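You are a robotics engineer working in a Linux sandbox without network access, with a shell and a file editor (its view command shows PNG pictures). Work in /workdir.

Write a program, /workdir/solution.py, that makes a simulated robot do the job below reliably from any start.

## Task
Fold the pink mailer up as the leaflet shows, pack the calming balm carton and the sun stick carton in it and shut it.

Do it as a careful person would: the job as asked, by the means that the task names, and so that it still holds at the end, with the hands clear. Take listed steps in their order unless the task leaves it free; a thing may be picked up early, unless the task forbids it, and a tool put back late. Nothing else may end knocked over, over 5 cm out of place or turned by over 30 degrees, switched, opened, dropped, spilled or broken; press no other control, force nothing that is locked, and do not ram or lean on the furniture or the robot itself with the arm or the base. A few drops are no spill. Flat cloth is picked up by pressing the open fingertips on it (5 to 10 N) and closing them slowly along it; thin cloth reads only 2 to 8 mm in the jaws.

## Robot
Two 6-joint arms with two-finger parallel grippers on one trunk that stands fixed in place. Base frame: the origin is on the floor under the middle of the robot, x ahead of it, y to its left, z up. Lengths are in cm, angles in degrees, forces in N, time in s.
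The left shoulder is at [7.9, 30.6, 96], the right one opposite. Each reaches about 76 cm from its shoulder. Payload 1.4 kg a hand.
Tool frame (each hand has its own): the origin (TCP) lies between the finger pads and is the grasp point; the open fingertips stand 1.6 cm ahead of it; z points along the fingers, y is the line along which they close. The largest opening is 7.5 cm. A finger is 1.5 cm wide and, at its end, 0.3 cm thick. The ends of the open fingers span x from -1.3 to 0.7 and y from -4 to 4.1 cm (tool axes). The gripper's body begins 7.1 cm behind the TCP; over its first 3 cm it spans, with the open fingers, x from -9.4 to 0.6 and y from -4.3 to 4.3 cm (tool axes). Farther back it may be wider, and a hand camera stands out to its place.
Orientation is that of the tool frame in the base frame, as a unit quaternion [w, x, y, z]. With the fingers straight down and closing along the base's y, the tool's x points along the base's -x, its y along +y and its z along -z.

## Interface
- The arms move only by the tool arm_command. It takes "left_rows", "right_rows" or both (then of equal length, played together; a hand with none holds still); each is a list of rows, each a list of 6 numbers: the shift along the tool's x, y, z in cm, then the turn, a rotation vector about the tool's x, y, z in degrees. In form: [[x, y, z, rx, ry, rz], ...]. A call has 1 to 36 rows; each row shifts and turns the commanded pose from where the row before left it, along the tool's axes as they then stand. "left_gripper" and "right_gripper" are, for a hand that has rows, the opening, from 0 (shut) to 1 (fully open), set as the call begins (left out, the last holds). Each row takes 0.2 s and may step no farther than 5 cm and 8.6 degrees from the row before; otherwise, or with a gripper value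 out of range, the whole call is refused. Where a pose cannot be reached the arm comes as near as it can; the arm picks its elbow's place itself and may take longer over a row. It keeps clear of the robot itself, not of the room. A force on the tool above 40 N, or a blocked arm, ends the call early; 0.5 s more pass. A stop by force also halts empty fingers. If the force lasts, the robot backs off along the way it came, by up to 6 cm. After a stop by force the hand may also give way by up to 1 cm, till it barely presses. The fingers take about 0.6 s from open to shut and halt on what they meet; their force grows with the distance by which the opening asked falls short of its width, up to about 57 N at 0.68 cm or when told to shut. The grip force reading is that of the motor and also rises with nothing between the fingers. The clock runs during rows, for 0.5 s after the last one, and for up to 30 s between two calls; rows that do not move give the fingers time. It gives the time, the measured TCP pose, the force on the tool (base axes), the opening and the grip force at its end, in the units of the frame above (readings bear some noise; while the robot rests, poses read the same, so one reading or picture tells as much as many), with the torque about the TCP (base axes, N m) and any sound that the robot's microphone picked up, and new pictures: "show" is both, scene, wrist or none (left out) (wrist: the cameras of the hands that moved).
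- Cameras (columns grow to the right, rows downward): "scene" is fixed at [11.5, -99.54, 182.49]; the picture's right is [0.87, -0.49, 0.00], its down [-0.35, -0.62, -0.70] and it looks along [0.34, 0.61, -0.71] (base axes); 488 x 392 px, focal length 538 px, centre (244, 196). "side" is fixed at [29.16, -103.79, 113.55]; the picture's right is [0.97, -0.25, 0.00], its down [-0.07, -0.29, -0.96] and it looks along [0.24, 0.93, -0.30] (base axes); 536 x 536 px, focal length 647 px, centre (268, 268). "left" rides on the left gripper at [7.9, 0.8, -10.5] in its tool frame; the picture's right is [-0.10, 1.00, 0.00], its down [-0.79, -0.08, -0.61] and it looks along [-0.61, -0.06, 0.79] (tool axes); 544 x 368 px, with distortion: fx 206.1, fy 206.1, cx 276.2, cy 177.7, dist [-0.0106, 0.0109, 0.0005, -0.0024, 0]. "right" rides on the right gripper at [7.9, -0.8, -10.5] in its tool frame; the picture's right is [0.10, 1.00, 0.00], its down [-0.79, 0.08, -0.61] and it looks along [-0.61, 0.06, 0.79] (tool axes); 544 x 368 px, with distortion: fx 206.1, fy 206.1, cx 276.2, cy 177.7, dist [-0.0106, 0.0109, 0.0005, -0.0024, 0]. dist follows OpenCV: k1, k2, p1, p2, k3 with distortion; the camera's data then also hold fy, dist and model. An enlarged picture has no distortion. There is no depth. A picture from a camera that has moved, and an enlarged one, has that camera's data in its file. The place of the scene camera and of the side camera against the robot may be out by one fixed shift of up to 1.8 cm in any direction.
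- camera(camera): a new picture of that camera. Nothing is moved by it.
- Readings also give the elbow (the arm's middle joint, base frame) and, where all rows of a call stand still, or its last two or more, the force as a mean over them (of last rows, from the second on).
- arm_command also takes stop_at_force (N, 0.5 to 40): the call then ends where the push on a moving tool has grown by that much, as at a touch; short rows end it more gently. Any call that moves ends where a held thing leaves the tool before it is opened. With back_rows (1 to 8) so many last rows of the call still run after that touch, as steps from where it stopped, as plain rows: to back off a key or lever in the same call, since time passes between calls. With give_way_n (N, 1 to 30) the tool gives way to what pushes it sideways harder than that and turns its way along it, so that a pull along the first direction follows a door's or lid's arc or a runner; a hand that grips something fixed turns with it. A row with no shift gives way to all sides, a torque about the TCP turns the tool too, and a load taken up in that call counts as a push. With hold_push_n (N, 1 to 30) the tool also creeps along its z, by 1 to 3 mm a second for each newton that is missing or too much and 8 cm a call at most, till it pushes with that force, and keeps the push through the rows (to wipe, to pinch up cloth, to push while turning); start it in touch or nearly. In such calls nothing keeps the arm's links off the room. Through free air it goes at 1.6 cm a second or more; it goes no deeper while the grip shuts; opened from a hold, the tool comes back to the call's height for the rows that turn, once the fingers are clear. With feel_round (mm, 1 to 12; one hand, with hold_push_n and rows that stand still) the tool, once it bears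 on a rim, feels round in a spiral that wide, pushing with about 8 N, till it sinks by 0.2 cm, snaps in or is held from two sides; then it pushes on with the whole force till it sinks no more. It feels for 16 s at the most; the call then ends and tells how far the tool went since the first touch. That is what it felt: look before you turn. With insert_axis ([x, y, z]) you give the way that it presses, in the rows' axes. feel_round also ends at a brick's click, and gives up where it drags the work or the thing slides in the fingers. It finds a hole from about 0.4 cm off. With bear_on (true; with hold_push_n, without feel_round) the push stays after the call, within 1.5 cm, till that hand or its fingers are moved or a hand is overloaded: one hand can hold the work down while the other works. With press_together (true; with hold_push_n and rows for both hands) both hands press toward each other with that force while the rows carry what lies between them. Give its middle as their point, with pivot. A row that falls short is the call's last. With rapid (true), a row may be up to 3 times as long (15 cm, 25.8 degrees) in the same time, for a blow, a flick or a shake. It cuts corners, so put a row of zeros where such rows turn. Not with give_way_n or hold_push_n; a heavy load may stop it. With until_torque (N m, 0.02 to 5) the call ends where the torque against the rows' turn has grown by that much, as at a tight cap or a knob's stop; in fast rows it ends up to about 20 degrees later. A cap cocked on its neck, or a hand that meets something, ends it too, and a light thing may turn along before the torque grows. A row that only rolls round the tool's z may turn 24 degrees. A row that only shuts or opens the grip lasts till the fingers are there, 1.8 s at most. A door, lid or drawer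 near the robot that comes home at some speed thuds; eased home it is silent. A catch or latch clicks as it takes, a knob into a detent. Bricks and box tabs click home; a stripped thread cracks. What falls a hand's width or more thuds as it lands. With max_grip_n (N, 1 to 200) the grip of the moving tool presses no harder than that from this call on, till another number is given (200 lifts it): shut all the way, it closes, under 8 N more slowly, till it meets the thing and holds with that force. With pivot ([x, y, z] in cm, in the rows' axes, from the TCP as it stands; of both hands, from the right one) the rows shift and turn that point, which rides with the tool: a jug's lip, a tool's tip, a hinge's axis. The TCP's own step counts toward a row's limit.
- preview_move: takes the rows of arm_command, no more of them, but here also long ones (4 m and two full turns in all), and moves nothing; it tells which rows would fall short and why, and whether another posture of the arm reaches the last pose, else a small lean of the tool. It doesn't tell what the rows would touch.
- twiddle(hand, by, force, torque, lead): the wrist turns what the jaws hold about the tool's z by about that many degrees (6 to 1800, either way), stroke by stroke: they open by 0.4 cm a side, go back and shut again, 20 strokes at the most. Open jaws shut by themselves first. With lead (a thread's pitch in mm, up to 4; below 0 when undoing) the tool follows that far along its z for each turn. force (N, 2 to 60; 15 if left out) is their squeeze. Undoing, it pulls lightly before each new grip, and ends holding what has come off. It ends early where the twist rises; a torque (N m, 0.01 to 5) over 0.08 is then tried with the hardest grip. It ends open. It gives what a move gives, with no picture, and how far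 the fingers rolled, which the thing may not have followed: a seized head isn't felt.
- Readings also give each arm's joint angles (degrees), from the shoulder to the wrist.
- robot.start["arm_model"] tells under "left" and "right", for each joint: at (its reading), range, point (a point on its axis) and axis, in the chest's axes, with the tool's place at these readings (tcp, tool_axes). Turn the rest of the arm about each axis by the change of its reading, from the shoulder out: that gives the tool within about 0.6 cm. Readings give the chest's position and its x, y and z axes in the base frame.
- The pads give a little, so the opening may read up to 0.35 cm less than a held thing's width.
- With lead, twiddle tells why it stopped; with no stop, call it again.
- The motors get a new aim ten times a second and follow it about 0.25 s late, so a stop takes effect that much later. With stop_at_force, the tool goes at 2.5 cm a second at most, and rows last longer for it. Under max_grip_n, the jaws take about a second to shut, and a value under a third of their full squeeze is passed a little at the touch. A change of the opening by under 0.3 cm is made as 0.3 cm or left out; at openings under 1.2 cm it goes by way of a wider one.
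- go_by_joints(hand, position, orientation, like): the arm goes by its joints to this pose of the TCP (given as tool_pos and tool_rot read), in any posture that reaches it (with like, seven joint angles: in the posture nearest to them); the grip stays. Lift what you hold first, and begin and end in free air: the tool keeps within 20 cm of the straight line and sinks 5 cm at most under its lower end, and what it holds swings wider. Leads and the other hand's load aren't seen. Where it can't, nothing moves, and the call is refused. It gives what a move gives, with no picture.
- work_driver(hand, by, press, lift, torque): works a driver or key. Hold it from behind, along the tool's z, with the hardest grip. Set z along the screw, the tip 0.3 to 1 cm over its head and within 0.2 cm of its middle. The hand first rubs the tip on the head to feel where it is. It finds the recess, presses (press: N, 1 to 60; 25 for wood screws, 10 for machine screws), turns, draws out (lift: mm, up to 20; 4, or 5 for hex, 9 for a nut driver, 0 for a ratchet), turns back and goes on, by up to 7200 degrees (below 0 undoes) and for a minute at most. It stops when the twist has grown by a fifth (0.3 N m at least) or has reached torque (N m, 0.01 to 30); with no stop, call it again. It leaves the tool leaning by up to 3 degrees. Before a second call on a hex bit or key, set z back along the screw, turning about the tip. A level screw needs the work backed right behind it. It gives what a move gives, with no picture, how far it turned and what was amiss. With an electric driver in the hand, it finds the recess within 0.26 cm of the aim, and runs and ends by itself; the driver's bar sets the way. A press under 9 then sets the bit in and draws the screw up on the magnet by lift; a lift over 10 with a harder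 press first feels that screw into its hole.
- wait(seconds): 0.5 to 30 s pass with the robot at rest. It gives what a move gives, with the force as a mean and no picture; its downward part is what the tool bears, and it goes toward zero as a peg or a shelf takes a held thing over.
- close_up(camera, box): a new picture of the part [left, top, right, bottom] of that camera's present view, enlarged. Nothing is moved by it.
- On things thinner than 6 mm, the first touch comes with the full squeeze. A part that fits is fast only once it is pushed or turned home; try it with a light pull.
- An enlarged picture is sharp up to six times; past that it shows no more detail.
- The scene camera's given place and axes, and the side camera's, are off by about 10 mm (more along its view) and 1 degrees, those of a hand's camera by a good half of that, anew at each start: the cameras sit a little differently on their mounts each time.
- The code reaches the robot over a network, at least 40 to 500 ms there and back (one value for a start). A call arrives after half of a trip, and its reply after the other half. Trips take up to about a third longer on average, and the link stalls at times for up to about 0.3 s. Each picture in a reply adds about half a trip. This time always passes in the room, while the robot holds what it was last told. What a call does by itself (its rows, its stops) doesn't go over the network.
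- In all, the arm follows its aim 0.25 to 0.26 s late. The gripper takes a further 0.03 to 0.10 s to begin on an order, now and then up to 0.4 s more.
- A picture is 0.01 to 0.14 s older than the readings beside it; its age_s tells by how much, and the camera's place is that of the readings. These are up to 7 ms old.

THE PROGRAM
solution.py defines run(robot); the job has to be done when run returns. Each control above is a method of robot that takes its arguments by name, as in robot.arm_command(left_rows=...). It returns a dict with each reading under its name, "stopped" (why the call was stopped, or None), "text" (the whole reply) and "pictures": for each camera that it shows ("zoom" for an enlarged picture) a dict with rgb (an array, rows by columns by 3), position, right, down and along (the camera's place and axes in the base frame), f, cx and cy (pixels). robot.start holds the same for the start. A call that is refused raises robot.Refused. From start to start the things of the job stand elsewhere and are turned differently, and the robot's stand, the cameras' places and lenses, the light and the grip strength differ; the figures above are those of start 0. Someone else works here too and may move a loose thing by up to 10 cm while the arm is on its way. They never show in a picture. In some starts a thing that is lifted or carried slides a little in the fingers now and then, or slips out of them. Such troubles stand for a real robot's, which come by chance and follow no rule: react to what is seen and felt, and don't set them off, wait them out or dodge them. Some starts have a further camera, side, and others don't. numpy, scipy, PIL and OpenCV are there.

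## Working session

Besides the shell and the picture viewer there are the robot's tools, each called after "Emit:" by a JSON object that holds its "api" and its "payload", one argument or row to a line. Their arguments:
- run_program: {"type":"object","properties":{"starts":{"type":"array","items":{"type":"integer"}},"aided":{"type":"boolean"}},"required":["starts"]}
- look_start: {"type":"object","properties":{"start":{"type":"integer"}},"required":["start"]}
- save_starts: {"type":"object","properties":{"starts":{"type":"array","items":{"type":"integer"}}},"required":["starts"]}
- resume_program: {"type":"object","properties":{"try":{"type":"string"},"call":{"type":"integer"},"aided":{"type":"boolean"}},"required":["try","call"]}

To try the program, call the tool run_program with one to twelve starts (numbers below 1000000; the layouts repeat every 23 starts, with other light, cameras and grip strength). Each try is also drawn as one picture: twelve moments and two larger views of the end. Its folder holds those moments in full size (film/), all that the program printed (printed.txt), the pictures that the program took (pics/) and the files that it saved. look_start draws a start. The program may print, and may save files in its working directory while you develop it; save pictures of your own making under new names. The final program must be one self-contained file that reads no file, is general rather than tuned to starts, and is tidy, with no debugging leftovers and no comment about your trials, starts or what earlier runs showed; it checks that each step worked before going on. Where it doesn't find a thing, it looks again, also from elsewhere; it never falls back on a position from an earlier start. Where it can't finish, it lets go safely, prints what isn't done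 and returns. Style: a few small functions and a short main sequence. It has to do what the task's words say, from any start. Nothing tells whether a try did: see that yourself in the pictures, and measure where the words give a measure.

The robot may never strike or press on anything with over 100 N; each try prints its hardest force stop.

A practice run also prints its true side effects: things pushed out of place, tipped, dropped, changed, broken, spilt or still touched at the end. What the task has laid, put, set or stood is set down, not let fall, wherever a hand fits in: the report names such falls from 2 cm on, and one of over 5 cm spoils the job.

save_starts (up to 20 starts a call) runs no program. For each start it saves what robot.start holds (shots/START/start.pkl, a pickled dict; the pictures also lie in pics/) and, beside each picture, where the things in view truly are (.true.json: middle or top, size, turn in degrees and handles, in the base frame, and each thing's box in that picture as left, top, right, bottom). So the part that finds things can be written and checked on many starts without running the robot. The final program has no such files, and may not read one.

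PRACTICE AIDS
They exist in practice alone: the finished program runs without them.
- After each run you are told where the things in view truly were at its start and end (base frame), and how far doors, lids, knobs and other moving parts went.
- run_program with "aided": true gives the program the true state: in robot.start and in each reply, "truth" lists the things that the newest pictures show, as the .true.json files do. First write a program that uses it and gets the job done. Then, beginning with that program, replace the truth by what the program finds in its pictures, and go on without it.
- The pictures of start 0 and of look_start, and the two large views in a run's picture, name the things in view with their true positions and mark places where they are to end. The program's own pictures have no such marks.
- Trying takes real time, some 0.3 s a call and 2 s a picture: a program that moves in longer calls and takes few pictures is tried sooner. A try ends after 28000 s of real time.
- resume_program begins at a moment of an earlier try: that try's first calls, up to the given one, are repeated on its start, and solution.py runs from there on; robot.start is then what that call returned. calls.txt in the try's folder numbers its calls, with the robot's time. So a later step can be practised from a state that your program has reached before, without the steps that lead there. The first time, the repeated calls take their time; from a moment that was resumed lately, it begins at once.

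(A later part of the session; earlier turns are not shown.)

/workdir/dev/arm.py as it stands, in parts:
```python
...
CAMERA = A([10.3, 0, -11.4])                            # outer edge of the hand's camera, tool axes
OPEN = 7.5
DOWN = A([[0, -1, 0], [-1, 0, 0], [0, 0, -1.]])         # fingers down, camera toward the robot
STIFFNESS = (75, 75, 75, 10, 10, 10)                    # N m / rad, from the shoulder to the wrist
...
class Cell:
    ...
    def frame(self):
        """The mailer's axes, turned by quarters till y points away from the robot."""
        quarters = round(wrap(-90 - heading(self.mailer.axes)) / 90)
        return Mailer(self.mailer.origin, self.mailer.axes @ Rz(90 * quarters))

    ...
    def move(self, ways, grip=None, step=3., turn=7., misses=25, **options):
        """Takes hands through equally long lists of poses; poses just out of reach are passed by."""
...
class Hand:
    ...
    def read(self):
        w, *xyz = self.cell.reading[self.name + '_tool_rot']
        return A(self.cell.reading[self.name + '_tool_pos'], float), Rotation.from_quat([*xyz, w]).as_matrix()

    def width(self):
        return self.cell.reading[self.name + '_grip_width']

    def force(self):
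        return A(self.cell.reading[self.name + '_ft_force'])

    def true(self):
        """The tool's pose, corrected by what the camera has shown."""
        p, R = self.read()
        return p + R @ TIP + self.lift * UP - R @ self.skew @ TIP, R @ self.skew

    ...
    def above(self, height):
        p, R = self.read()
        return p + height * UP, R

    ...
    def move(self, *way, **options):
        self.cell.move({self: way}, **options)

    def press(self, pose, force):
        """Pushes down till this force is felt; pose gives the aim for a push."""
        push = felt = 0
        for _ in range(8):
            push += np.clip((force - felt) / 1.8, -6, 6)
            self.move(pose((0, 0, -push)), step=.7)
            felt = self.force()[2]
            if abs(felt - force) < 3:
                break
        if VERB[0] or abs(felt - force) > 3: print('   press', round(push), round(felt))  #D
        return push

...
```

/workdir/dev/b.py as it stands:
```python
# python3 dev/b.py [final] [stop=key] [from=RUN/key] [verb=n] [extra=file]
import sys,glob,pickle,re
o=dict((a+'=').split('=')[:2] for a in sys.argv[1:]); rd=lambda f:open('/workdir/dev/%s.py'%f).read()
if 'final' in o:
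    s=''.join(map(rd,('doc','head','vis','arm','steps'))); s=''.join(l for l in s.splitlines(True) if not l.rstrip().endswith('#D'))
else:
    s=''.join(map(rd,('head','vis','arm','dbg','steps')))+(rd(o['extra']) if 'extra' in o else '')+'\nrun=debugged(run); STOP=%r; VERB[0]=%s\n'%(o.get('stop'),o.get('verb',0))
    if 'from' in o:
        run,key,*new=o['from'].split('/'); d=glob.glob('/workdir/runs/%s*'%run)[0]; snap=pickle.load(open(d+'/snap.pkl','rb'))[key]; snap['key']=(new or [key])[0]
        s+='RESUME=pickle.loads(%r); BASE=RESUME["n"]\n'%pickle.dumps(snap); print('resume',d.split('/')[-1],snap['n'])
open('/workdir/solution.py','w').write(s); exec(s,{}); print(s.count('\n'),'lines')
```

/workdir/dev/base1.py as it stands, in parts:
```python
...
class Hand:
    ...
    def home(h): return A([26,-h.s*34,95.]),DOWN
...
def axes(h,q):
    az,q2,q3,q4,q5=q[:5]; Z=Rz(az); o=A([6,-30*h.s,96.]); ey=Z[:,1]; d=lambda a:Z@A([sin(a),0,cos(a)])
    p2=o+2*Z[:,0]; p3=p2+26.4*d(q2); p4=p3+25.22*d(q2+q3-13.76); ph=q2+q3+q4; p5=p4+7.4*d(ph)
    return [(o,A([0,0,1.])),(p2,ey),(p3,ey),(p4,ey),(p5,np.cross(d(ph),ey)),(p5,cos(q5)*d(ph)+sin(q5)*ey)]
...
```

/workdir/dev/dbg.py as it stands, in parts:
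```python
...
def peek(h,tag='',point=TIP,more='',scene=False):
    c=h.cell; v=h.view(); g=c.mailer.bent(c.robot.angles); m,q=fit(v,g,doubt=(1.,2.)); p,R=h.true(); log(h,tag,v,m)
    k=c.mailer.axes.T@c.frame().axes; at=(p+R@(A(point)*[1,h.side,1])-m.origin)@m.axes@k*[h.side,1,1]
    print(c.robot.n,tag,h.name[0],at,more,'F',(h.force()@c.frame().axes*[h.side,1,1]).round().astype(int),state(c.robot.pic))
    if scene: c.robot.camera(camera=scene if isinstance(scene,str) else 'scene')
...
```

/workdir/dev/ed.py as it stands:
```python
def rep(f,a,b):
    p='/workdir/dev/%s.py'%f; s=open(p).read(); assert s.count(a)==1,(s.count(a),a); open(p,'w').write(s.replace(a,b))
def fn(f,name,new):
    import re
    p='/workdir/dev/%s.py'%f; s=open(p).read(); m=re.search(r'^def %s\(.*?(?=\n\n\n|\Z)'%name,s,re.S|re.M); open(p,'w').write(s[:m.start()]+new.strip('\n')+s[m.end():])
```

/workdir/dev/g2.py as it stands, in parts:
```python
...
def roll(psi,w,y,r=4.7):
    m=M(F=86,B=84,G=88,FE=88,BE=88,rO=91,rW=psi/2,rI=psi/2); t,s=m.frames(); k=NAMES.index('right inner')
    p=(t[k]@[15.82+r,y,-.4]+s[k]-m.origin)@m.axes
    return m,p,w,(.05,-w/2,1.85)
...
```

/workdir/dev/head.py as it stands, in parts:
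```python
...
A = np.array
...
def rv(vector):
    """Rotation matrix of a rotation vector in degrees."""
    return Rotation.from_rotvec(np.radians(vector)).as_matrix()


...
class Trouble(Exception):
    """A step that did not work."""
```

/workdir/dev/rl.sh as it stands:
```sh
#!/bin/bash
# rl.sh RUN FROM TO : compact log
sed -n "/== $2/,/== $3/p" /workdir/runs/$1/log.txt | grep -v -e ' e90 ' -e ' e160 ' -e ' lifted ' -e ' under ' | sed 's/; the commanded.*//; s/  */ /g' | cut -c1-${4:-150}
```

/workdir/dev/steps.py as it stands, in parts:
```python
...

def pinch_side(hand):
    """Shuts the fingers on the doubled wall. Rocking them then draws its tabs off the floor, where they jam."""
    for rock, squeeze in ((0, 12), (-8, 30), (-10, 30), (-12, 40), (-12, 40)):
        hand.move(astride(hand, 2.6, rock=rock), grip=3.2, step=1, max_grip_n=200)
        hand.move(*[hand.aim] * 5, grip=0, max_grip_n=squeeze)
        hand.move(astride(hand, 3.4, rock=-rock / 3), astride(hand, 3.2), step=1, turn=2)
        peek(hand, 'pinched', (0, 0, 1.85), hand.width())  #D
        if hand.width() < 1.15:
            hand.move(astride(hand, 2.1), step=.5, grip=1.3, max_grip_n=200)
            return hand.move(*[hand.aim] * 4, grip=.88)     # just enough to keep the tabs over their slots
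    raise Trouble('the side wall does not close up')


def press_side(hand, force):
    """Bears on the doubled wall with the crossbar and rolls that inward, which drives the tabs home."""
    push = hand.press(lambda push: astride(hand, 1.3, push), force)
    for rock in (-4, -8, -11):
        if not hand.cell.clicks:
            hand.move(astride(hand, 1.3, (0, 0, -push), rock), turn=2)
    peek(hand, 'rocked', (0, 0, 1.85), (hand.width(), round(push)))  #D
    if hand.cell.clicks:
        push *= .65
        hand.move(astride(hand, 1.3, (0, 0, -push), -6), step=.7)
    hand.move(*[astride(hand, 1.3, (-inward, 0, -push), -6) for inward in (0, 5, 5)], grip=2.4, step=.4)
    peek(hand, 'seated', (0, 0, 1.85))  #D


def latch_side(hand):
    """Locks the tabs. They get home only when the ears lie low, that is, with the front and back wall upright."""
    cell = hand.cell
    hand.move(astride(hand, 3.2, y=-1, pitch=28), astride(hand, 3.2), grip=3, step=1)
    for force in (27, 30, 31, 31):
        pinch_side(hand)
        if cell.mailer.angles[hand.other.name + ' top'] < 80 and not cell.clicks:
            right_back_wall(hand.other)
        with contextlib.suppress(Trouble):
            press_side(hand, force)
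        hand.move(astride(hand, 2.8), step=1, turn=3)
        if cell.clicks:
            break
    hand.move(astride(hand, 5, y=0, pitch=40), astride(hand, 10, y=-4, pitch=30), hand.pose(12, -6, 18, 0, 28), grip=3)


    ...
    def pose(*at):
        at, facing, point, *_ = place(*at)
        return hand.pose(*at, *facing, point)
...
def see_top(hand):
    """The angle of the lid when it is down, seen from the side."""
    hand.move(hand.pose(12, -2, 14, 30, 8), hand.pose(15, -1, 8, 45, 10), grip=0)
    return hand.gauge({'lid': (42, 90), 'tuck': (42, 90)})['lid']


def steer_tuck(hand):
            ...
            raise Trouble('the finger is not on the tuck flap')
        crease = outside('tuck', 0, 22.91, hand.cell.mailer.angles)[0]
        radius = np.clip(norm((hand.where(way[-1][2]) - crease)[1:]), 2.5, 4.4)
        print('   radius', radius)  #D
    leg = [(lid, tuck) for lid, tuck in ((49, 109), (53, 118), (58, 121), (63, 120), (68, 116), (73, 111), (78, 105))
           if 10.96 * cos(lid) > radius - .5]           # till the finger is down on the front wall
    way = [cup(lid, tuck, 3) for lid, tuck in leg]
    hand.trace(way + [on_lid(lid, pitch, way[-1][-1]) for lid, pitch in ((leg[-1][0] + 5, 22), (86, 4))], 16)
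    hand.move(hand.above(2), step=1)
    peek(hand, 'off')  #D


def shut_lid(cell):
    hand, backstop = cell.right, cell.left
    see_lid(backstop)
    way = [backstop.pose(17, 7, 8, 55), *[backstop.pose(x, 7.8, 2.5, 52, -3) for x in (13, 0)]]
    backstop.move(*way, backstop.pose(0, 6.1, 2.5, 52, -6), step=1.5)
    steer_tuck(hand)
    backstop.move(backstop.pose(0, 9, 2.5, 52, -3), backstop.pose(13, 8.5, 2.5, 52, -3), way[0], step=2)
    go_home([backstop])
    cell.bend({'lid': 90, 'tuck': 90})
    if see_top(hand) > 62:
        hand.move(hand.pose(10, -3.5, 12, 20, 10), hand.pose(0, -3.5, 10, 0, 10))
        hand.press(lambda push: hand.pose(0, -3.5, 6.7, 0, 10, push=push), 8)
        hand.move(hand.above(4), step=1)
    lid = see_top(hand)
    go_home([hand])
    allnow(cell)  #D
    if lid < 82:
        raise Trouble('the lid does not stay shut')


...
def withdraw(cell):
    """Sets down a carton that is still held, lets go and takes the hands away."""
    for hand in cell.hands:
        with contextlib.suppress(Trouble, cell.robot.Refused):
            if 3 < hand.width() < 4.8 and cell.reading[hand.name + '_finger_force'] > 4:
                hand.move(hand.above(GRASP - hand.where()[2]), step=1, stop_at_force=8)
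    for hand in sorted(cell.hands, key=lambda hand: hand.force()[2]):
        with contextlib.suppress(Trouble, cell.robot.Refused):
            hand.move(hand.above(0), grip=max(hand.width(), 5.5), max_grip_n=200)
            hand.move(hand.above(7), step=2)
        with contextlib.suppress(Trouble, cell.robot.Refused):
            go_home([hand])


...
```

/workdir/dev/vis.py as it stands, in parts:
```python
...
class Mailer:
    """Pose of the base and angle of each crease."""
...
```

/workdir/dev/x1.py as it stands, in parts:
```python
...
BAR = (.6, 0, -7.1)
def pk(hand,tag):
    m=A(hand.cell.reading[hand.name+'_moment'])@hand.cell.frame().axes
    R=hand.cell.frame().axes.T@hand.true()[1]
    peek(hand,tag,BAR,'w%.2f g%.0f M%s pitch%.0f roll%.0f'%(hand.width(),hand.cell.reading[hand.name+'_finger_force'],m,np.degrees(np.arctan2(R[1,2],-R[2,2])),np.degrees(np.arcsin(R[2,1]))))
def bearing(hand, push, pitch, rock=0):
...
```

```bash
cd /workdir; for d in runs/086* runs/089*; do echo -n "${d:14}: "; sed -n '/== latch_side/,/== \(close_side\|pack\)/p' $d/log.txt | grep -e pinched -e rocked -e heard -e '== latch' | sed 's/== latch_side\(...\).*/|\1/; s/.*heard.*/CLICK/; s/^[0-9]* pinched . \[.*\] \([0-9.]*\) F[^#]*/p\1 /; s/^[0-9]* rocked . \[.*\] (\([0-9.]*\), [0-9]*) F[^#]*/R\1 /; s/M[0-9.,-]* y[-0-9]* t[0-9]*//; s/[lr]\?[BFO]E\?=[-0-9]*//g; s/#//; s/  */ /g' | tr '\n' ' '; echo; done
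```

```text
33: |.1  p1.65 rW=75 rI=95 p0.87 rW=60 rI=119 R1.35 rW=67 rI=113 p0.93 rW=68 rI=112 R1.35 rW=77 rI=103 CLICK |.2  p2.37 lW=98 lI=61 p0.9 lW=69 lI=111 CLICK R0.99 lW=86 lI=94 
34: |.1  p0.97 rW=68 rI=112 CLICK R1.01 rW=80 rI=100 |.2  p2.11 lW=95 lI=66 p0.86 lW=61 lI=119 CLICK R1.21 lW=81 lI=99 
36: |.1  p0.87 rW=66 rI=114 CLICK R1.19 rW=83 rI=98 |.2  p2.32 lW=97 lI=63 p0.87 lW=64 lI=116 CLICK R0.99 lW=80 lI=101 
37: 
38: |.1  p1.47 rW=70 rI=104 p0.87 rW=60 rI=119 R1.32 rW=66 rI=114 CLICK |.2  p2.37 lW=98 lI=63 p0.9 lW=68 lI=112 CLICK R0.96 lW=80 lI=101 
39: |.1  p1.02 rW=66 rI=114 R1.29  p0.93 rW=65 rI=115 CLICK R1.27 rW=80 rI=100 |.2  p2.3 lW=98 lI=62 p0.9 lW=69 lI=111 CLICK R0.98 lW=91 lI=90 
37: |.1  p3.6 rW=30 rI=108 p3.31 rW=28 rI=110 p2.95  p2.83  p2.47 rW=25 |.1+ p0.0 rW=30 
41: |.1  p0.91 rW=69 rI=111 R1.29 rW=66 rI=114 p0.84 rW=62 rI=118 R1.25 rW=66 rI=114 p0.91 rW=62 rI=118 R1.25 rW=75 rI=105 CLICK 
44: |.1  p0.91 rW=69 rI=111 R1.39 rW=66 rI=114 p0.86 rW=63 rI=117 CLICK R0.98 rW=92 rI=88 |.2  p2.11 lW=97 lI=63 p0.86 lW=69 lI=111 CLICK R1.03 lW=82 lI=98 
45: |.1  p0.86 rW=69 rI=111 R1.39 rW=73 rI=107 CLICK |.2  p2.31 lW=98 lI=62 p0.86 lW=63 lI=117 R0.9 lW=78 lI=103 CLICK 
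53: |.1  p2.26 rW=94 rI=69 p0.87 rW=67 rI=113 CLICK R1.01 rW=82 rI=99 |.2  p2.35 lW=98 lI=62 p0.87 lW=67 lI=113 CLICK R0.97 lW=92 lI=88 
58: |.1  p0.91 rW=68 rI=112 R1.23  p0.88 rW=65 rI=115 R1.15  p0.94 rW=65 rI=115 p0.94  |.1+ p0.91 rW=66 rI=114 R1.23  p0.84 rW=65 rI=115 R1.23 rW=69 rI=111 p0.88 rW=68 rI=112 R1.23 rW=76 rI=104 CLICK |.2  p2.06 lW=98 lI=63 p0.88 lW=70 lI=110 CLICK R0.88 lW=80 lI=100 
63: |.1  p0.89 rW=69 rI=111 CLICK R1.01 rW=93 rI=88 |.2  p2.14 lW=97 lI=63 p0.86 lW=68 lI=112 CLICK R1.08 lW=82 lI=99 
66: |.1  p0.91 rW=67 rI=113 R1.54 rW=75 rI=106 CLICK |.2  p2.06 lW=98 lI=61 p1.1 lW=70 lI=105 R1.23 lI=110 p0.99  CLICK R0.94 lW=91 lI=90 
```

```bash
cd /workdir
ls -d runs/069* runs/070*; for d in runs/069* runs/070*; do echo $d; cat $d/log.txt | cut -c1-150 | head -50; done; dev/rl.sh 089_start53 crease_back.1 close_side.2; ls dev
```

```text
runs/069_start19
runs/070_start19
runs/069_start19
== crease_back.1 128 t189
130 pin r q0.87 d0.9,1  
   press 19 22
151 t9 l [-0.  -2.4  1.7] want [ 0.9 -2.5  2.2] lead [-0.9 -0.  -1.9] F [ 9 -1 16] # B=150 L=-41 T=15 rG=-6 lBE=-39 rBE=-39
152 over l [-0.  -2.6  1.6] 10 F [ 9 -1 16] # lBE=-43 rBE=-43
154 over l [ 0.1 -2.5  1.9] 10 F [ 9 -1 16] # B=160 L=-55 lBE=-74 rBE=-74
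156 over l [ 0.2 -2.3  2.5] 10 F [ 9 -1 16] 
159 crease_back r q0.94 d0.8,1 rBE~-39 # B=92 L=-29 rG=-1 lBE=-43
   gauge B 92(92) L -28(-29) T 15(15) lBE -44(-43) rBE -39(-75)
162  t=290 F=66 B=92 L=-29 T=15 lBE=-43 
== face_robot.1 162 t290
165 face_robot l q0.91 d2.7,4  # rBE=-43
172 face_robot l q0.91 d2.0,3 lBE~-44 # M40.8,-1.5 y-88 t0 lBE=-34
== close_side.1 172 t314
174 hold l q0.87 d1.4,4 lBE~-44 # B=87
179 held l [ 3.  -5.6  4.8]  F [ 2 -1 13] # M40.8,-0.4 y-85 t0 F=90
181 see_side r q0.91 d0.2,0 lBE~-44 
   gauge B 87(86) L -29(-29) rBE -49(-42) rFE -1(0)
  !! 182 fold_ear  ["right(row 10: the arm can't take that pose from this posture; short by 1.2 cm and 1.0 degrees)"]
  !! 183 fold_ear  ["right(row 1: the arm can't take that pose from this posture; short by 0.9 cm and 1.0 degrees)"]
  !! 184 fold_ear  ["right(row 1: the arm can't take that pose from this posture; short by 0.8 cm and 1.0 degrees)"]
  !! 185 fold_ear  ["right(row 1: the arm can't take that pose from this posture; short by 1.5 cm and 1.0 degrees)"]
  !! 186 fold_ear  ["right(row 2: the arm can't take that pose from this posture; short by 0.8 cm and 0.0 degrees)"]
189 e90 r [9.4 2.1 1.7]  F [ 1  0 -1] # rBE=85
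191 e160 r [5.7 4.5 1.8]  F [ 0 -1  1] # M40.8,-0.4 y-84 t0 B=80 rBE=166
194 see_side r q0.92 d0.1,0 lBE~-44 # rBE=87
   gauge B 81(80) L -29(-29) rBE 87(87) rFE -0(0)
197 e90 r [ 9.2 -2.2  2.1]  F [2 0 0] # rFE=84
199 e160 r [ 5.6 -4.2  1.4]  F [2 1 1] # rFE=168
202 see_side r q0.94 d0.2,0 lBE~-44 # rFE=89
   gauge B 81(80) L -29(-29) rBE 87(87) rFE 86(89)
205  t=363 F=90 B=80 rFE=89 lBE=-34 rBE=87 
210  t=363 F=90 B=80 rFE=89 lBE=-34 rBE=87 
runs/070_start19
== close_side.1 172 t314
208 close_side r q0.95 d0.4,0  # M40.8,-0.4 y-84 t0 F=90 B=80 rFE=89 rBE=87
212 nudged r [8.8 4.7 4.4]  F [5 0 2] # M41.2,-0.8 y-82 t0 F=87 B=92 L=-28 rG=4
216 see_side r q0.90 d0.5,0  # B=81 rG=1
   gauge B 82(81) L -28(-28) rBE 87(87) rFE 91(89)
219 nudged r [8.9 5.3 4.5]  F [ 4 -2  2] # M41.4,-0.7 y-81 t0 B=92 rG=5
223 see_side r q0.96 d0.2,0  # B=81 rG=0
   gauge B 82(81) L -27(-26) rBE 87(87) rFE 88(89)
226 lifted r [25.4 -2.5  3.6]  F [0 1 0] # M40.3,0.4 y-82 t4 F=90 rO=4
229 under r [20.6 -2.7  1. ]  F [ 1 -1  1] # M40.5,0.1 y-82 t0 rO=1
236 t3 r [10.5 -0.2  7.2] want [ 9.3 -1.   7.6] lead [ 0.4  0.6 -0.1] F [ 1 -1  0] 
237 raise_side r q0.54 d1.4,1 rO~70 
240  t=470 F=88 B=81 rFE=89 lBE=-34 rBE=87 
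== crease_back.1 128 t176
154 over r [ 0.4 -2.5 0.9] 10 F [13 -2 20] # B=161 L=-61 lG=-8 lBE=-79 rBE=-79
157 crease_back l q0.94 d0.5,1 lBE~-60 # B=93 L=-33 T=19 lG=-1 rBE=-45
 gauge B 90(93) L -31(-33) T 20(19) lBE -60(-79) rBE -46(-45)
160 t=225 F=73 B=93 L=-33 T=19 rBE=-45 
== face_robot.1 160 t225
163 face_robot r q0.94 d1.4,2 lBE~-60 # lBE=-45
171 face_robot r q0.82 d0.7,1 lBE~-60 # M41.1,-0.4 y-92 t0 
== close_side.1 171 t250
== hold.1 171 t250
173 hold l q0.85 d1.0,1 lBE~-60 # B=89
 gauge F 73(73) L -32(-33)
180 held l [ 3. -5.8 4.3] F [ 2 -1 11] # M40.7,-0.1 y-91 t0 F=89 B=87
== fold_ears.1 180 t266
 gauge B 86(87) L -33(-33) rBE -46(-45) rFE -1(-0)
190 see_side r q0.89 d0.2,0 lBE~-60 # rBE=83
 gauge B 82(82) L -33(-33) rBE 83(83) rFE -1(-0)
198 see_side r q0.89 d0.1,0 lBE~-60 # rFE=89
 gauge B 82(82) L -33(-33) rBE 83(83) rFE 91(89)
== raise_side.1 198 t295
209 raise_side r q0.82 d1.6,2 lBE~-60 # rBE=87 rO=77
 gauge rO 80(77) rW 3(4)
== roll_side.1 209 t309
== latch_side.1 219 t320
224 pinched r [8. 2.5 2.7] 2.26 F [ 0 0 -1] # M40.6,1.1 y-88 t0 B=85 rBE=89 rO=89 rW=94 rI=69
228 pinched r [8.7 2.8 2.8] 0.87 F [ 3 1 -1] # M40.7,1.0 y-89 t0 rW=67 rI=113
 !! 230 pinch_side stopped in row 4 (right hand): the held thing left the tool
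 ~ 243 heard: click, click
244 rocked r [8.7 3.2 1.7] (1.01, 10) F [ 6 -4 20] # M40.9,1.6 y-87 t0 F=88 B=91 lBE=-10 rW=82 rI=99
247 seated r [7.7 3.2 1.6] F [ 5 -1 11] # rW=86 rI=94
 choose [391.3 351.5]
== close_side.2 254 t386
a2.py
a3.py
a4.py
a5.py
a6.py
arm.py
arm_old.py
b.py
b.sh
base0.py
base1.py
dbg.py
dbg_old.py
e1.py
e10.py
e11.py
e12.py
e13.py
e14.py
e15.py
e16.py
e17.py
e18.py
e19.py
e2.py
e20.py
e21.py
e22.py
e23.py
e24.py
e3.py
e4.py
e5.py
e6.py
e7.py
e8.py
e9.py
ed.py
fb.py
g1.py
g10.py
g11.py
g12.py
g13.py
g14.py
g2.py
g3.py
g4.py
g5.py
g6.py
g7.py
g8.py
g9.py
gb.py
geo.py
head.py
lg.py
lv.py
mont.py
ops.py
ops_old.py
ops_proto.py
pv.py
rl.sh
steps.py
t.py
t2.py
t3.py
t4.py
t5.py
t6.py
vis.py
vis_old.py
vt.py
x0.py
x1.py
x2.py
x3.py
x4.py
```

```bash
cd /workdir; cp dev/steps.py dev/steps_089.py; cat > /tmp/e.py <<'E'
exec(open('/workdir/dev/ed.py').read())
fn('steps','astride','''
def astride(hand, z, rock=0, y=3, pitch=48, point=(0, 0, 1.85), push=(0, 0, 0)):
    """The fingers on both sides of the doubled wall, so slanted that the gripper's crossbar can bear on it."""
    mailer = hand.cell.mailer
    wall = Mailer(mailer.origin + mailer.axes @ [8.48 * hand.side, 0, 4], mailer.axes @ rv([0, rock * hand.side, 0]))
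    return hand.pose(0, y, z - 4, 0, pitch, 0, point, push, wall)
''')
fn('steps','pinch_side','''
def pinch_side(hand):
    """Shuts the fingers on the doubled wall. Rocking them then draws its tabs off the floor, where they jam."""
    for rock, squeeze in ((0, 12), (-8, 30), (-10, 30), (-12, 40), (-12, 40)):
        hand.move(astride(hand, 2.6, rock), grip=3.2, step=1, max_grip_n=200)
        hand.move(*[hand.aim] * 5, grip=0, max_grip_n=squeeze)
        hand.move(astride(hand, 3.4, -rock / 3), astride(hand, 3.2), step=1, turn=2)
        pk(hand, 'pinched')  #D
        if hand.width() < 1.1:
            return ease_pinch(hand)
    raise Trouble('the side wall does not close up')


def ease_pinch(hand):
    """Grips anew, just firmly enough to keep the tabs over their slots."""
    for _ in range(3):
        hand.move(astride(hand, 2.1), step=.5, grip=1.5, max_grip_n=200)
        hand.move(*[hand.aim] * 6, grip=0, max_grip_n=5)
        pk(hand, 'eased')  #D
        if hand.squeeze() < 12:
            return
''')
fn('steps','press_side','''
def press_side(hand, force):
    """Bears on the doubled wall with the crossbar and rolls that inward, which drives the tabs home.
    Going on with open fingers seats them, or else breaks the top crease in for the next try."""
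    def bearing(push, rock=0):
        return astride(hand, 6.7, rock, -4, 48, CROSSBAR, push)
    push = hand.press(bearing, force)
    pk(hand, 'pressed %.0f' % push)  #D
    for rock in (-4, -8):
        if not hand.cell.clicks:
            hand.move(bearing((0, 0, -push), rock), turn=2)
            pk(hand, 'rocked')  #D
    hand.move(*[bearing((-inward, 0, -push), -10) for inward in (0, 7, 7, 7)], grip=4.5, max_grip_n=200, step=.4, turn=3)
    pk(hand, 'seated')  #D
''')
rep('steps',"hand.move(astride(hand, 2.8), step=1, turn=3)","hand.move(astride(hand, 2.8), grip=3.2, step=1, turn=3)")
rep('steps',"cell.reading[hand.name + '_finger_force'] > 4","hand.squeeze() > 4")
rep('arm',"OPEN = 7.5\n","CROSSBAR = (.6, 0, -7.1)                                # edge of the gripper's body, tool axes\nOPEN = 7.5\n")
rep('arm',"    def force(self):","    def squeeze(self):\n        return self.cell.reading[self.name + '_finger_force']\n\n    def force(self):")
open('/workdir/dev/dbg.py','a').write('''def pk(hand,tag):
    R=hand.cell.frame().axes.T@hand.true()[1]
    peek(hand,tag,CROSSBAR,'w%.2f g%.0f p%.0f r%.0f'%(hand.width(),hand.squeeze(),np.degrees(np.arctan2(R[1,2],-R[2,2])),np.degrees(np.arcsin(R[2,1]))))
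''')
# closing: get clear of the lid before shutting the fingers
rep('steps',"""    hand.move(hand.above(2), step=1)
    peek(hand, 'off')  #D
""","""    hand.move(hand.above(2), step=1)
    peek(hand, 'off')  #D
    hand.move(hand.above(8), hand.pose(14, -2, 17, 30, 8), grip=OPEN)
""")
rep('steps',"""    hand.move(hand.pose(12, -2, 14, 30, 8), hand.pose(15, -1, 8, 45, 10), grip=0)
""","""    hand.move(hand.pose(14, -2, 15, 30, 8), hand.pose(15, -1, 8, 45, 10), grip=0)
""")
rep('steps',"""        hand.move(hand.pose(10, -3.5, 12, 20, 10), hand.pose(0, -3.5, 10, 0, 10))
        hand.press(lambda push: hand.pose(0, -3.5, 6.7, 0, 10, push=push), 8)
        hand.move(hand.above(4), step=1)
""","""        hand.move(hand.pose(12, -3, 15, 20, 10), hand.pose(0, -2.5, 14, 0, 10))
        hand.move(hand.pose(0, -3.5, 7.5, 0, 10), step=1.5)
        hand.press(lambda push: hand.pose(0, -3.5, 6.7, 0, 10, push=push), 8)
        hand.move(hand.above(7), step=1.5)
""")
E
python3 /tmp/e.py; python3 dev/b.py from=089_start58/latch_side.1 extra=x0 verb=1 stop=close_side.2
```

```text
resume 089_start58 244
1445 lines
```

Emit:
{"api": "resume_program", "payload": {
  "try": "089_start58",
  "call": 244,
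  "aided": true
}}

```text
start 58: the program ran to its end; ended at 544 s after 90 calls; force stops 1, the hardest at 45 N; side effects: none; picture: runs/093_start58/film.png
truly, at the start (base frame, cm): pink mailer middle [35.8, 9.5, 74.1], turned -95.0 degrees; calming balm carton middle [51.1, 34.7, 74.9], turned -69.0 degrees; pink mailer inside top [36.2, 9.5, 74.3], turned -95.0 degrees; sun stick carton middle [46.0, -22.2, 74.9], turned 49.0 degrees; pink mailer left inner wall middle [37.5, 28.4, 74.1], turned to 0.0 degrees (shut 90.0, open 0.0); pink mailer left wall top middle [37.2, 25.0, 74.1], turned to 0.0 degrees (shut 90.0, open 0.0); pink mailer left front ear middle [28.1, 21.3, 74.1], turned to -0.0 degrees (shut 90.0, open 0.0); pink mailer left outer wall middle [36.9, 21.5, 74.1], turned to -0.0 degrees (shut 90.0, open 0.0); pink mailer right inner wall middle [34.1, -9.3, 74.1], turned to 0.0 degrees (shut 90.0, open 0.0)
truly, at the end (base frame, cm): pink mailer middle [41.9, 2.0, 74.1], turned -88.0 degrees; calming balm carton middle [44.0, 46.7, 74.9], turned -92.0 degrees; pink mailer inside top [42.3, 2.0, 74.3], turned -88.0 degrees; sun stick carton middle [44.2, -47.0, 74.9], turned 88.0 degrees; pink mailer left front ear middle [35.8, 12.8, 77.2], turned to -0.9 degrees (shut 90.0, open 0.0); pink mailer left inner wall middle [41.1, 20.9, 74.2], turned to -0.0 degrees (shut 90.0, open 0.0); pink mailer left wall top middle [41.3, 17.5, 74.2], turned to 0.0 degrees (shut 90.0, open 0.0); pink mailer left lid wing middle [49.9, 12.4, 85.2], turned to -1.2 degrees (shut 90.0, open 0.0); pink mailer left outer wall middle [41.4, 14.0, 74.2], turned to 0.0 degrees (shut 90.0, open 0.0); pink mailer right wall top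 middle [42.2, -6.5, 80.4], turned to 93.2 degrees (shut 90.0, open 0.0); pink mailer right front ear middle [39.1, -6.6, 77.2], turned to 89.5 degrees (shut 90.0, open 0.0); pink mailer left back ear middle [47.4, 13.2, 77.2], turned to -9.0 degrees (shut 90.0, open 0.0); pink mailer right outer wall middle [42.2, -6.8, 77.3], turned to 89.6 degrees (shut 90.0, open 0.0); pink mailer right lid wing middle [50.6, -7.7, 85.2], turned to 0.1 degrees (shut 90.0, open 0.0); pink mailer right inner wall middle [42.2, -6.1, 77.3], turned to 86.1 degrees (shut 90.0, open 0.0); pink mailer right back ear middle [45.3, -6.4, 77.1], turned to 89.5 degrees (shut 90.0, open 0.0)
truly, parts that move: pink mailer left inner wall turns from 90 (shut) to 0 (open) degrees: 0 at the start, 0 to 0 on the way, -0 at the end; pink mailer left wall top turns from 90 (shut) to 0 (open) degrees: 0 at the start, 0 to 0 on the way, 0 at the end; pink mailer left front ear turns from 90 (shut) to 0 (open) degrees: -0 at the start, -1 to -0 on the way, -0.9 at the end; pink mailer left outer wall turns from 90 (shut) to 0 (open) degrees: -0 at the start, -0.3 to 0.3 on the way, 0 at the end; pink mailer right inner wall turns from 90 (shut) to 0 (open) degrees: 0 at the start, 0 to 118.8 on the way, 86.1 at the end; pink mailer right front ear turns from 90 (shut) to 0 (open) degrees: 89.6 at the start, 89.4 to 90 on the way, 89.5 at the end; pink mailer right outer wall turns from 90 (shut) to 0 (open) degrees: 90 at the start, 87.7 to 90.4 on the way, 89.6 at the end; pink mailer front wall turns from 90 (shut) to 0 (open) degrees: 91.4 at the start, 82.8 to 91.4 on the way, 90 at the end
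== latch_side.1 244 t375
249 pinched r [ 9.3 -4.7  8.2] w0.91 g10 p47 r-2 F [ 1  0 -1] # M41.3,1.3 y-88 t0 rBE=90 rO=90 rW=68 rI=112
252 eased r [ 9.  -4.4  7.7] w0.88 g21 p48 r-2 F [ 2 -1  3] # rW=64 rI=115
255 eased r [ 9.1 -4.3  7.7] w0.88 g22 p48 r-2 F [ 1 -1  1] 
258 eased r [ 9.1 -4.3  7.7] w0.88 g19 p48 r-2 F [ 2 -1  1] # rW=62 rI=117
   press 16 27
272 pressed 16 r [ 8.7 -4.2  7.3] w0.88 g19 p49 r-4 F [  6 -10  27] # M41.4,1.8 y-89 t0 F=91 B=91 rW=66 rI=114
274 rocked r [ 8.4 -3.8  6.9] w0.94 g22 p48 r-6 F [  6 -14  28] 
276 rocked r [ 8.1 -3.6  6.8] w1.08 g29 p48 r-8 F [  9 -12  28] # M41.5,1.8 y-88 t0 
278 seated r [ 6.7 -3.8  6.7] w4.51 g1 p50 r-9 F [ 0 -3 20] # rO=88 rW=79 rI=73
283 pinched r [ 8.9 -4.7  8.5] w0.88 g31 p48 r-2 F [ 0  1 -1] # M41.4,1.8 y-89 t0 rO=90 rW=69 rI=111
286 eased r [ 8.9 -4.8  8.3] w0.98 g4 p48 r-1 F [ 1 -1  2] 
   press 16 28
300 pressed 16 r [ 8.  -4.4  7.6] w0.88 g31 p50 r-3 F [  4 -13  28] # M41.7,2.2 y-88 t0 
302 rocked r [ 8.7 -4.7  7.4] w0.91 g33 p51 r-5 F [  4 -11  26] # M42.1,2.4 y-87 t0 
  !! 303 press_side stopped in row 3 (right hand): the force on the tool passed its limit at 45 N (the readings are from []
308 pinched r [ 8.8 -5.9  7.9] w0.94 g13 p46 r-1 F [-1  1 -1] # M42.3,2.1 y-89 t0 F=89 rW=75 rI=105
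311 eased r [ 8.6 -5.2  7. ] w0.98 g6 p46 r-1 F [0 0 1] 
  ~ 322 heard: click, click
   press 15 30
325 pressed 15 r [ 9.3 -5.2  6.8] w0.94 g5 p45 r-3 F [ 4 -9 30] # M41.9,2.0 y-88 t0 rW=90 rI=91
327 seated r [ 7.  -5.5  6.6] w4.48 g2 p47 r-10 F [ 2 -5 22] # rW=95 rI=86
   choose [382.6 347. ]
333 choose r q0.83 d0.9,1 lBE~-12 # rW=93
== close_side.2 334 t544
```

```bash
cd /workdir
cat > /tmp/e.py <<'E'
exec(open('/workdir/dev/ed.py').read())
fn('steps','ease_pinch','''
def ease_pinch(hand):
    """Grips anew, just firmly enough to keep the tabs over their slots."""
    for grip in (.9, .93, .96):
        hand.move(astride(hand, 2.1), hand.aim, step=.5, grip=1.6, max_grip_n=200)
        hand.move(*[hand.aim] * 4, grip=grip)
        pk(hand, 'eased')  #D
        if hand.squeeze() < 12:
            return
'''.replace("astride(hand, 2.1), hand.aim,","*[astride(hand, 2.1)] * 2,"))
fn('steps','press_side','''
def press_side(hand, force):
    """Bears on the doubled wall with the crossbar and rolls that inward, which drives the tabs home.
    Going on with open fingers seats them, or else breaks the top crease in for the next try."""
    def bearing(push, rock=0, inward=0):
        return astride(hand, 6.7, rock, -4, 48, CROSSBAR, A(push) - [inward, 0, 0])
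    push = hand.press(bearing, force)
    pk(hand, 'pressed %.0f' % push)  #D
    for rock in (-4, -7):
        if not hand.cell.clicks:
            hand.move(bearing((0, 0, -push), rock), turn=2)
            pk(hand, 'rocked')  #D
    hand.move(*[bearing((0, 0, -.85 * push), -8)] * 3, grip=4.2, turn=3)
    pk(hand, 'opened')  #D
    hand.press(lambda push: bearing(push, -8, 4), 26 if hand.cell.clicks else 32, .85 * push)
    pk(hand, 'seated')  #D
''')
rep('arm','''    def press(self, pose, force):
        """Pushes down till this force is felt; pose gives the aim for a push."""
        push = felt = 0
''','''    def press(self, pose, force, push=0):
        """Pushes down till this force is felt; pose gives the aim for a push."""
        felt = self.force()[2] if push else 0
''')
E
python3 /tmp/e.py; sed -n '/^def ease_pinch/,/^def side_wall/p' dev/steps.py; python3 dev/b.py from=089_start58/latch_side.1 extra=x0 verb=1 stop=pack.1
```

```text
def ease_pinch(hand):
    """Grips anew, just firmly enough to keep the tabs over their slots."""
    for grip in (.9, .93, .96):
        hand.move(*[astride(hand, 2.1)] * 2, step=.5, grip=1.6, max_grip_n=200)
        hand.move(*[hand.aim] * 4, grip=grip)
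        pk(hand, 'eased')  #D
        if hand.squeeze() < 12:
            return


def press_side(hand, force):
    """Bears on the doubled wall with the crossbar and rolls that inward, which drives the tabs home.
    Going on with open fingers seats them, or else breaks the top crease in for the next try."""
    def bearing(push, rock=0, inward=0):
        return astride(hand, 6.7, rock, -4, 48, CROSSBAR, A(push) - [inward, 0, 0])
    push = hand.press(bearing, force)
    pk(hand, 'pressed %.0f' % push)  #D
    for rock in (-4, -7):
        if not hand.cell.clicks:
            hand.move(bearing((0, 0, -push), rock), turn=2)
            pk(hand, 'rocked')  #D
    hand.move(*[bearing((0, 0, -.85 * push), -8)] * 3, grip=4.2, turn=3)
    pk(hand, 'opened')  #D
    hand.press(lambda push: bearing(push, -8, 4), 26 if hand.cell.clicks else 32, .85 * push)
    pk(hand, 'seated')  #D


def latch_side(hand):
    """Locks the tabs. They get home only when the ears lie low, that is, with the front and back wall upright."""
    cell = hand.cell
    hand.move(astride(hand, 3.2, y=-1, pitch=28), astride(hand, 3.2), grip=3, step=1)
    for force in (27, 30, 31, 31):
        pinch_side(hand)
        if cell.mailer.angles[hand.other.name + ' top'] < 80 and not cell.clicks:
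            right_back_wall(hand.other)
        with contextlib.suppress(Trouble):
            press_side(hand, force)
        hand.move(astride(hand, 2.8), grip=3.2, step=1, turn=3)
        if cell.clicks:
            break
    hand.move(astride(hand, 5, y=0, pitch=40), astride(hand, 10, y=-4, pitch=30), hand.pose(12, -6, 18, 0, 28), grip=3)


def side_wall(hand, outer, top, inner):
resume 089_start58 244
1447 lines
```

Emit:
{"api": "resume_program", "payload": {
  "try": "089_start58",
  "call": 244,
  "aided": true
}}

```text
start 58: the program ran to its end; ended at 624 s after 156 calls; force stops 0; side effects: none; picture: runs/094_start58/film.png
truly, at the start (base frame, cm): pink mailer middle [35.8, 9.5, 74.1], turned -95.0 degrees; calming balm carton middle [51.1, 34.7, 74.9], turned -69.0 degrees; pink mailer inside top [36.2, 9.5, 74.3], turned -95.0 degrees; sun stick carton middle [46.0, -22.2, 74.9], turned 49.0 degrees; pink mailer left inner wall middle [37.5, 28.4, 74.1], turned to 0.0 degrees (shut 90.0, open 0.0); pink mailer left wall top middle [37.2, 25.0, 74.1], turned to 0.0 degrees (shut 90.0, open 0.0); pink mailer left front ear middle [28.1, 21.3, 74.1], turned to -0.0 degrees (shut 90.0, open 0.0); pink mailer left outer wall middle [36.9, 21.5, 74.1], turned to -0.0 degrees (shut 90.0, open 0.0); pink mailer right inner wall middle [34.1, -9.3, 74.1], turned to 0.0 degrees (shut 90.0, open 0.0)
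truly, at the end (base frame, cm): pink mailer middle [40.8, -1.3, 74.1], turned -92.0 degrees; calming balm carton middle [44.0, 46.7, 74.9], turned -92.0 degrees; pink mailer inside top [41.2, -1.3, 74.3], turned -92.0 degrees; sun stick carton middle [44.2, -47.0, 74.9], turned 88.0 degrees; pink mailer right wall top middle [40.5, -9.8, 80.4], turned to 93.3 degrees (shut 90.0, open 0.0); pink mailer right lid wing middle [48.9, -11.6, 85.2], turned to 0.1 degrees (shut 90.0, open 0.0); pink mailer right outer wall middle [40.5, -10.2, 77.3], turned to 89.6 degrees (shut 90.0, open 0.0); pink mailer right inner wall middle [40.5, -9.5, 77.3], turned to 86.0 degrees (shut 90.0, open 0.0); pink mailer left wall top middle [41.1, 7.2, 80.4], turned to 93.6 degrees (shut 90.0, open 0.0); pink mailer left front ear middle [38.0, 7.3, 77.1], turned to 89.5 degrees (shut 90.0, open 0.0); pink mailer right back ear middle [43.6, -9.9, 77.1], turned to 89.5 degrees (shut 90.0, open 0.0); pink mailer left outer wall middle [41.1, 7.5, 77.3], turned to 89.6 degrees (shut 90.0, open 0.0); pink mailer left lid wing middle [49.6, 8.4, 85.2], turned to -1.1 degrees (shut 90.0, open 0.0); pink mailer left inner wall middle [41.1, 6.8, 77.3], turned to 85.7 degrees (shut 90.0, open 0.0); pink mailer front wall middle [35.2, -1.1, 77.3], turned to 91.0 degrees (shut 90.0, open 0.0); pink mailer lid middle [49.2, -1.6, 85.2], turned to -31.4 degrees (shut 90.0, open 0.0)
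truly, parts that move: pink mailer left inner wall turns from 90 (shut) to 0 (open) degrees: 0 at the start, -0.3 to 109.7 on the way, 85.7 at the end; pink mailer left wall top turns from 90 (shut) to 0 (open) degrees: 0 at the start, -0.5 to 98.6 on the way, 93.6 at the end; pink mailer left front ear turns from 90 (shut) to 0 (open) degrees: -0 at the start, -1 to 166.2 on the way, 89.5 at the end; pink mailer left outer wall turns from 90 (shut) to 0 (open) degrees: -0 at the start, -2.3 to 90.5 on the way, 89.6 at the end; pink mailer right inner wall turns from 90 (shut) to 0 (open) degrees: 0 at the start, 0 to 120 on the way, 86 at the end; pink mailer right front ear turns from 90 (shut) to 0 (open) degrees: 89.6 at the start, 89.2 to 90 on the way, 89.5 at the end; pink mailer right outer wall turns from 90 (shut) to 0 (open) degrees: 90 at the start, 87.4 to 90.4 on the way, 89.6 at the end; pink mailer front wall turns from 90 (shut) to 0 (open) degrees: 91.4 at the start, 81.7 to 91.4 on the way, 91 at the end
.9  7.7] w0.88 g54 p49 r-1 F [-2  1  2] # rW=71 rI=109
297 eased r [ 8.5 -4.6  7.9] w1.01 g5 p49 r-0 F [0 0 1] # M42.7,2.2 y-89 t0 rW=69
  !! 303 right_back_wall stopped in row 1 (right hand): the held thing left the tool; the commanded pose is now the measured  []
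  ~ 309 heard: click, click
   press 18 29
311 pressed 18 r [ 8.5 -4.2  6.3] w0.98 g4 p48 r-2 F [ 3 -8 29] # M42.2,2.2 y-88 t0 F=89 B=91 L=-31 rW=89 rI=91
313 opened r [ 7.1 -4.   6.6] w4.17 g0 p48 r-8 F [-3 -6 19] # rW=95 rI=86
   press 19 26
315 seated r [ 6.9 -4.   6.5] w4.20 g2 p48 r-8 F [ 1 -5 26] 
   choose [384.9 348.5]
321 choose r q0.75 d1.3,1 lBE~-12 
== close_side.2 322 t508
== hold.2 322 t508
324 hold r q0.79 d1.0,1 lBE~-12 
   gauge F 89(89) L -29(-31)
331 held r [ 2.9 -5.6  4.4]  F [ 0 -1 12] # M40.6,-0.3 y-90 t0 
== fold_ears.2 331 t523
333 see_side l q0.88 d0.4,0 lBE~-7 
   gauge B 93(91) L -32(-31) lBE -7(-40) lFE -2(-1)
336 e90 l [9.3 2.5 3. ]  F [1 1 0] # lBE=85
338 e160 l [5.2 4.4 2.8]  F [ 1 -1 -3] # lBE=172
341 see_side l q0.86 d0.2,0  # lBE=90
   gauge B 93(91) L -32(-31) lBE 92(90) lFE -2(-1)
344 e90 l [ 8.9 -2.   2.8]  F [ 2 -1  1] # lFE=89
346 e160 l [ 5.3 -4.1  2.2]  F [1 2 0] # lFE=166
349 see_side l q0.90 d0.2,0  # lFE=88
   gauge B 93(91) L -32(-31) lBE 92(90) lFE 90(88)
== raise_side.2 349 t554
352 lifted l [24.9 -3.6 -0.3]  F [-1  0  2] # M40.1,-0.9 y-90 t1 
355 under l [21.3 -3.4  0.6]  F [ 2  0 -1] # M40.0,-1.6 y-91 t0 F=91 lO=4 lW=4 lI=4 rW=93
360 t3 l [10.6 -0.8  7.3] want [ 9.3 -1.   7.6] lead [ 0.   0.1 -0.2] F [ 1  2 -1] # M40.3,-1.6 y-92 t0 lO=78
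361 raise_side l q0.76 d1.7,1  
   gauge lO 80(78) lW 2(4)
== roll_side.2 361 t570
372 t8 l [ 5.7 -0.8  3.7] want [ 5.7 -1.   2.8] lead [-0.3 -0.6 -0.4] F [-1  1  4] # lFE=90 lO=90 lW=99 lI=41
== latch_side.2 372 t582
377 pinched l [ 8.1 -5.1  9. ] w1.99 g9 p48 r-0 F [0 0 0] # M40.7,-1.5 y-93 t0 lI=62
381 pinched l [ 8.5 -4.6  9.5] w1.01 g27 p48 r-0 F [ 3 -1  1] # lW=70 lI=107
  !! 383 ease_pinch stopped in row 4 (left hand): the held thing left the tool; the commanded pose is now the measured o []
384 eased l [ 8.6 -4.2  8.4] w0.98 g8 p48 r1 F [0 0 0] # lI=110
  ~ 386 heard: click, click
   press 18 27
388 pressed 18 l [ 8.8 -3.9  6. ] w0.94 g8 p48 r3 F [ 5 -8 27] # M40.8,-1.4 y-92 t0 lW=91 lI=90
390 opened l [ 7.3 -4.1  6.4] w4.13 g0 p48 r8 F [-3 -1 16] # lW=94 lI=86
   press 22 27
393 seated l [ 7.2 -3.9  5.6] w4.17 g1 p48 r10 F [ 0 -5 27] 
   choose [301.4 267.8]
399 choose l q0.73 d1.4,1  
== pack.1 400 t624
```

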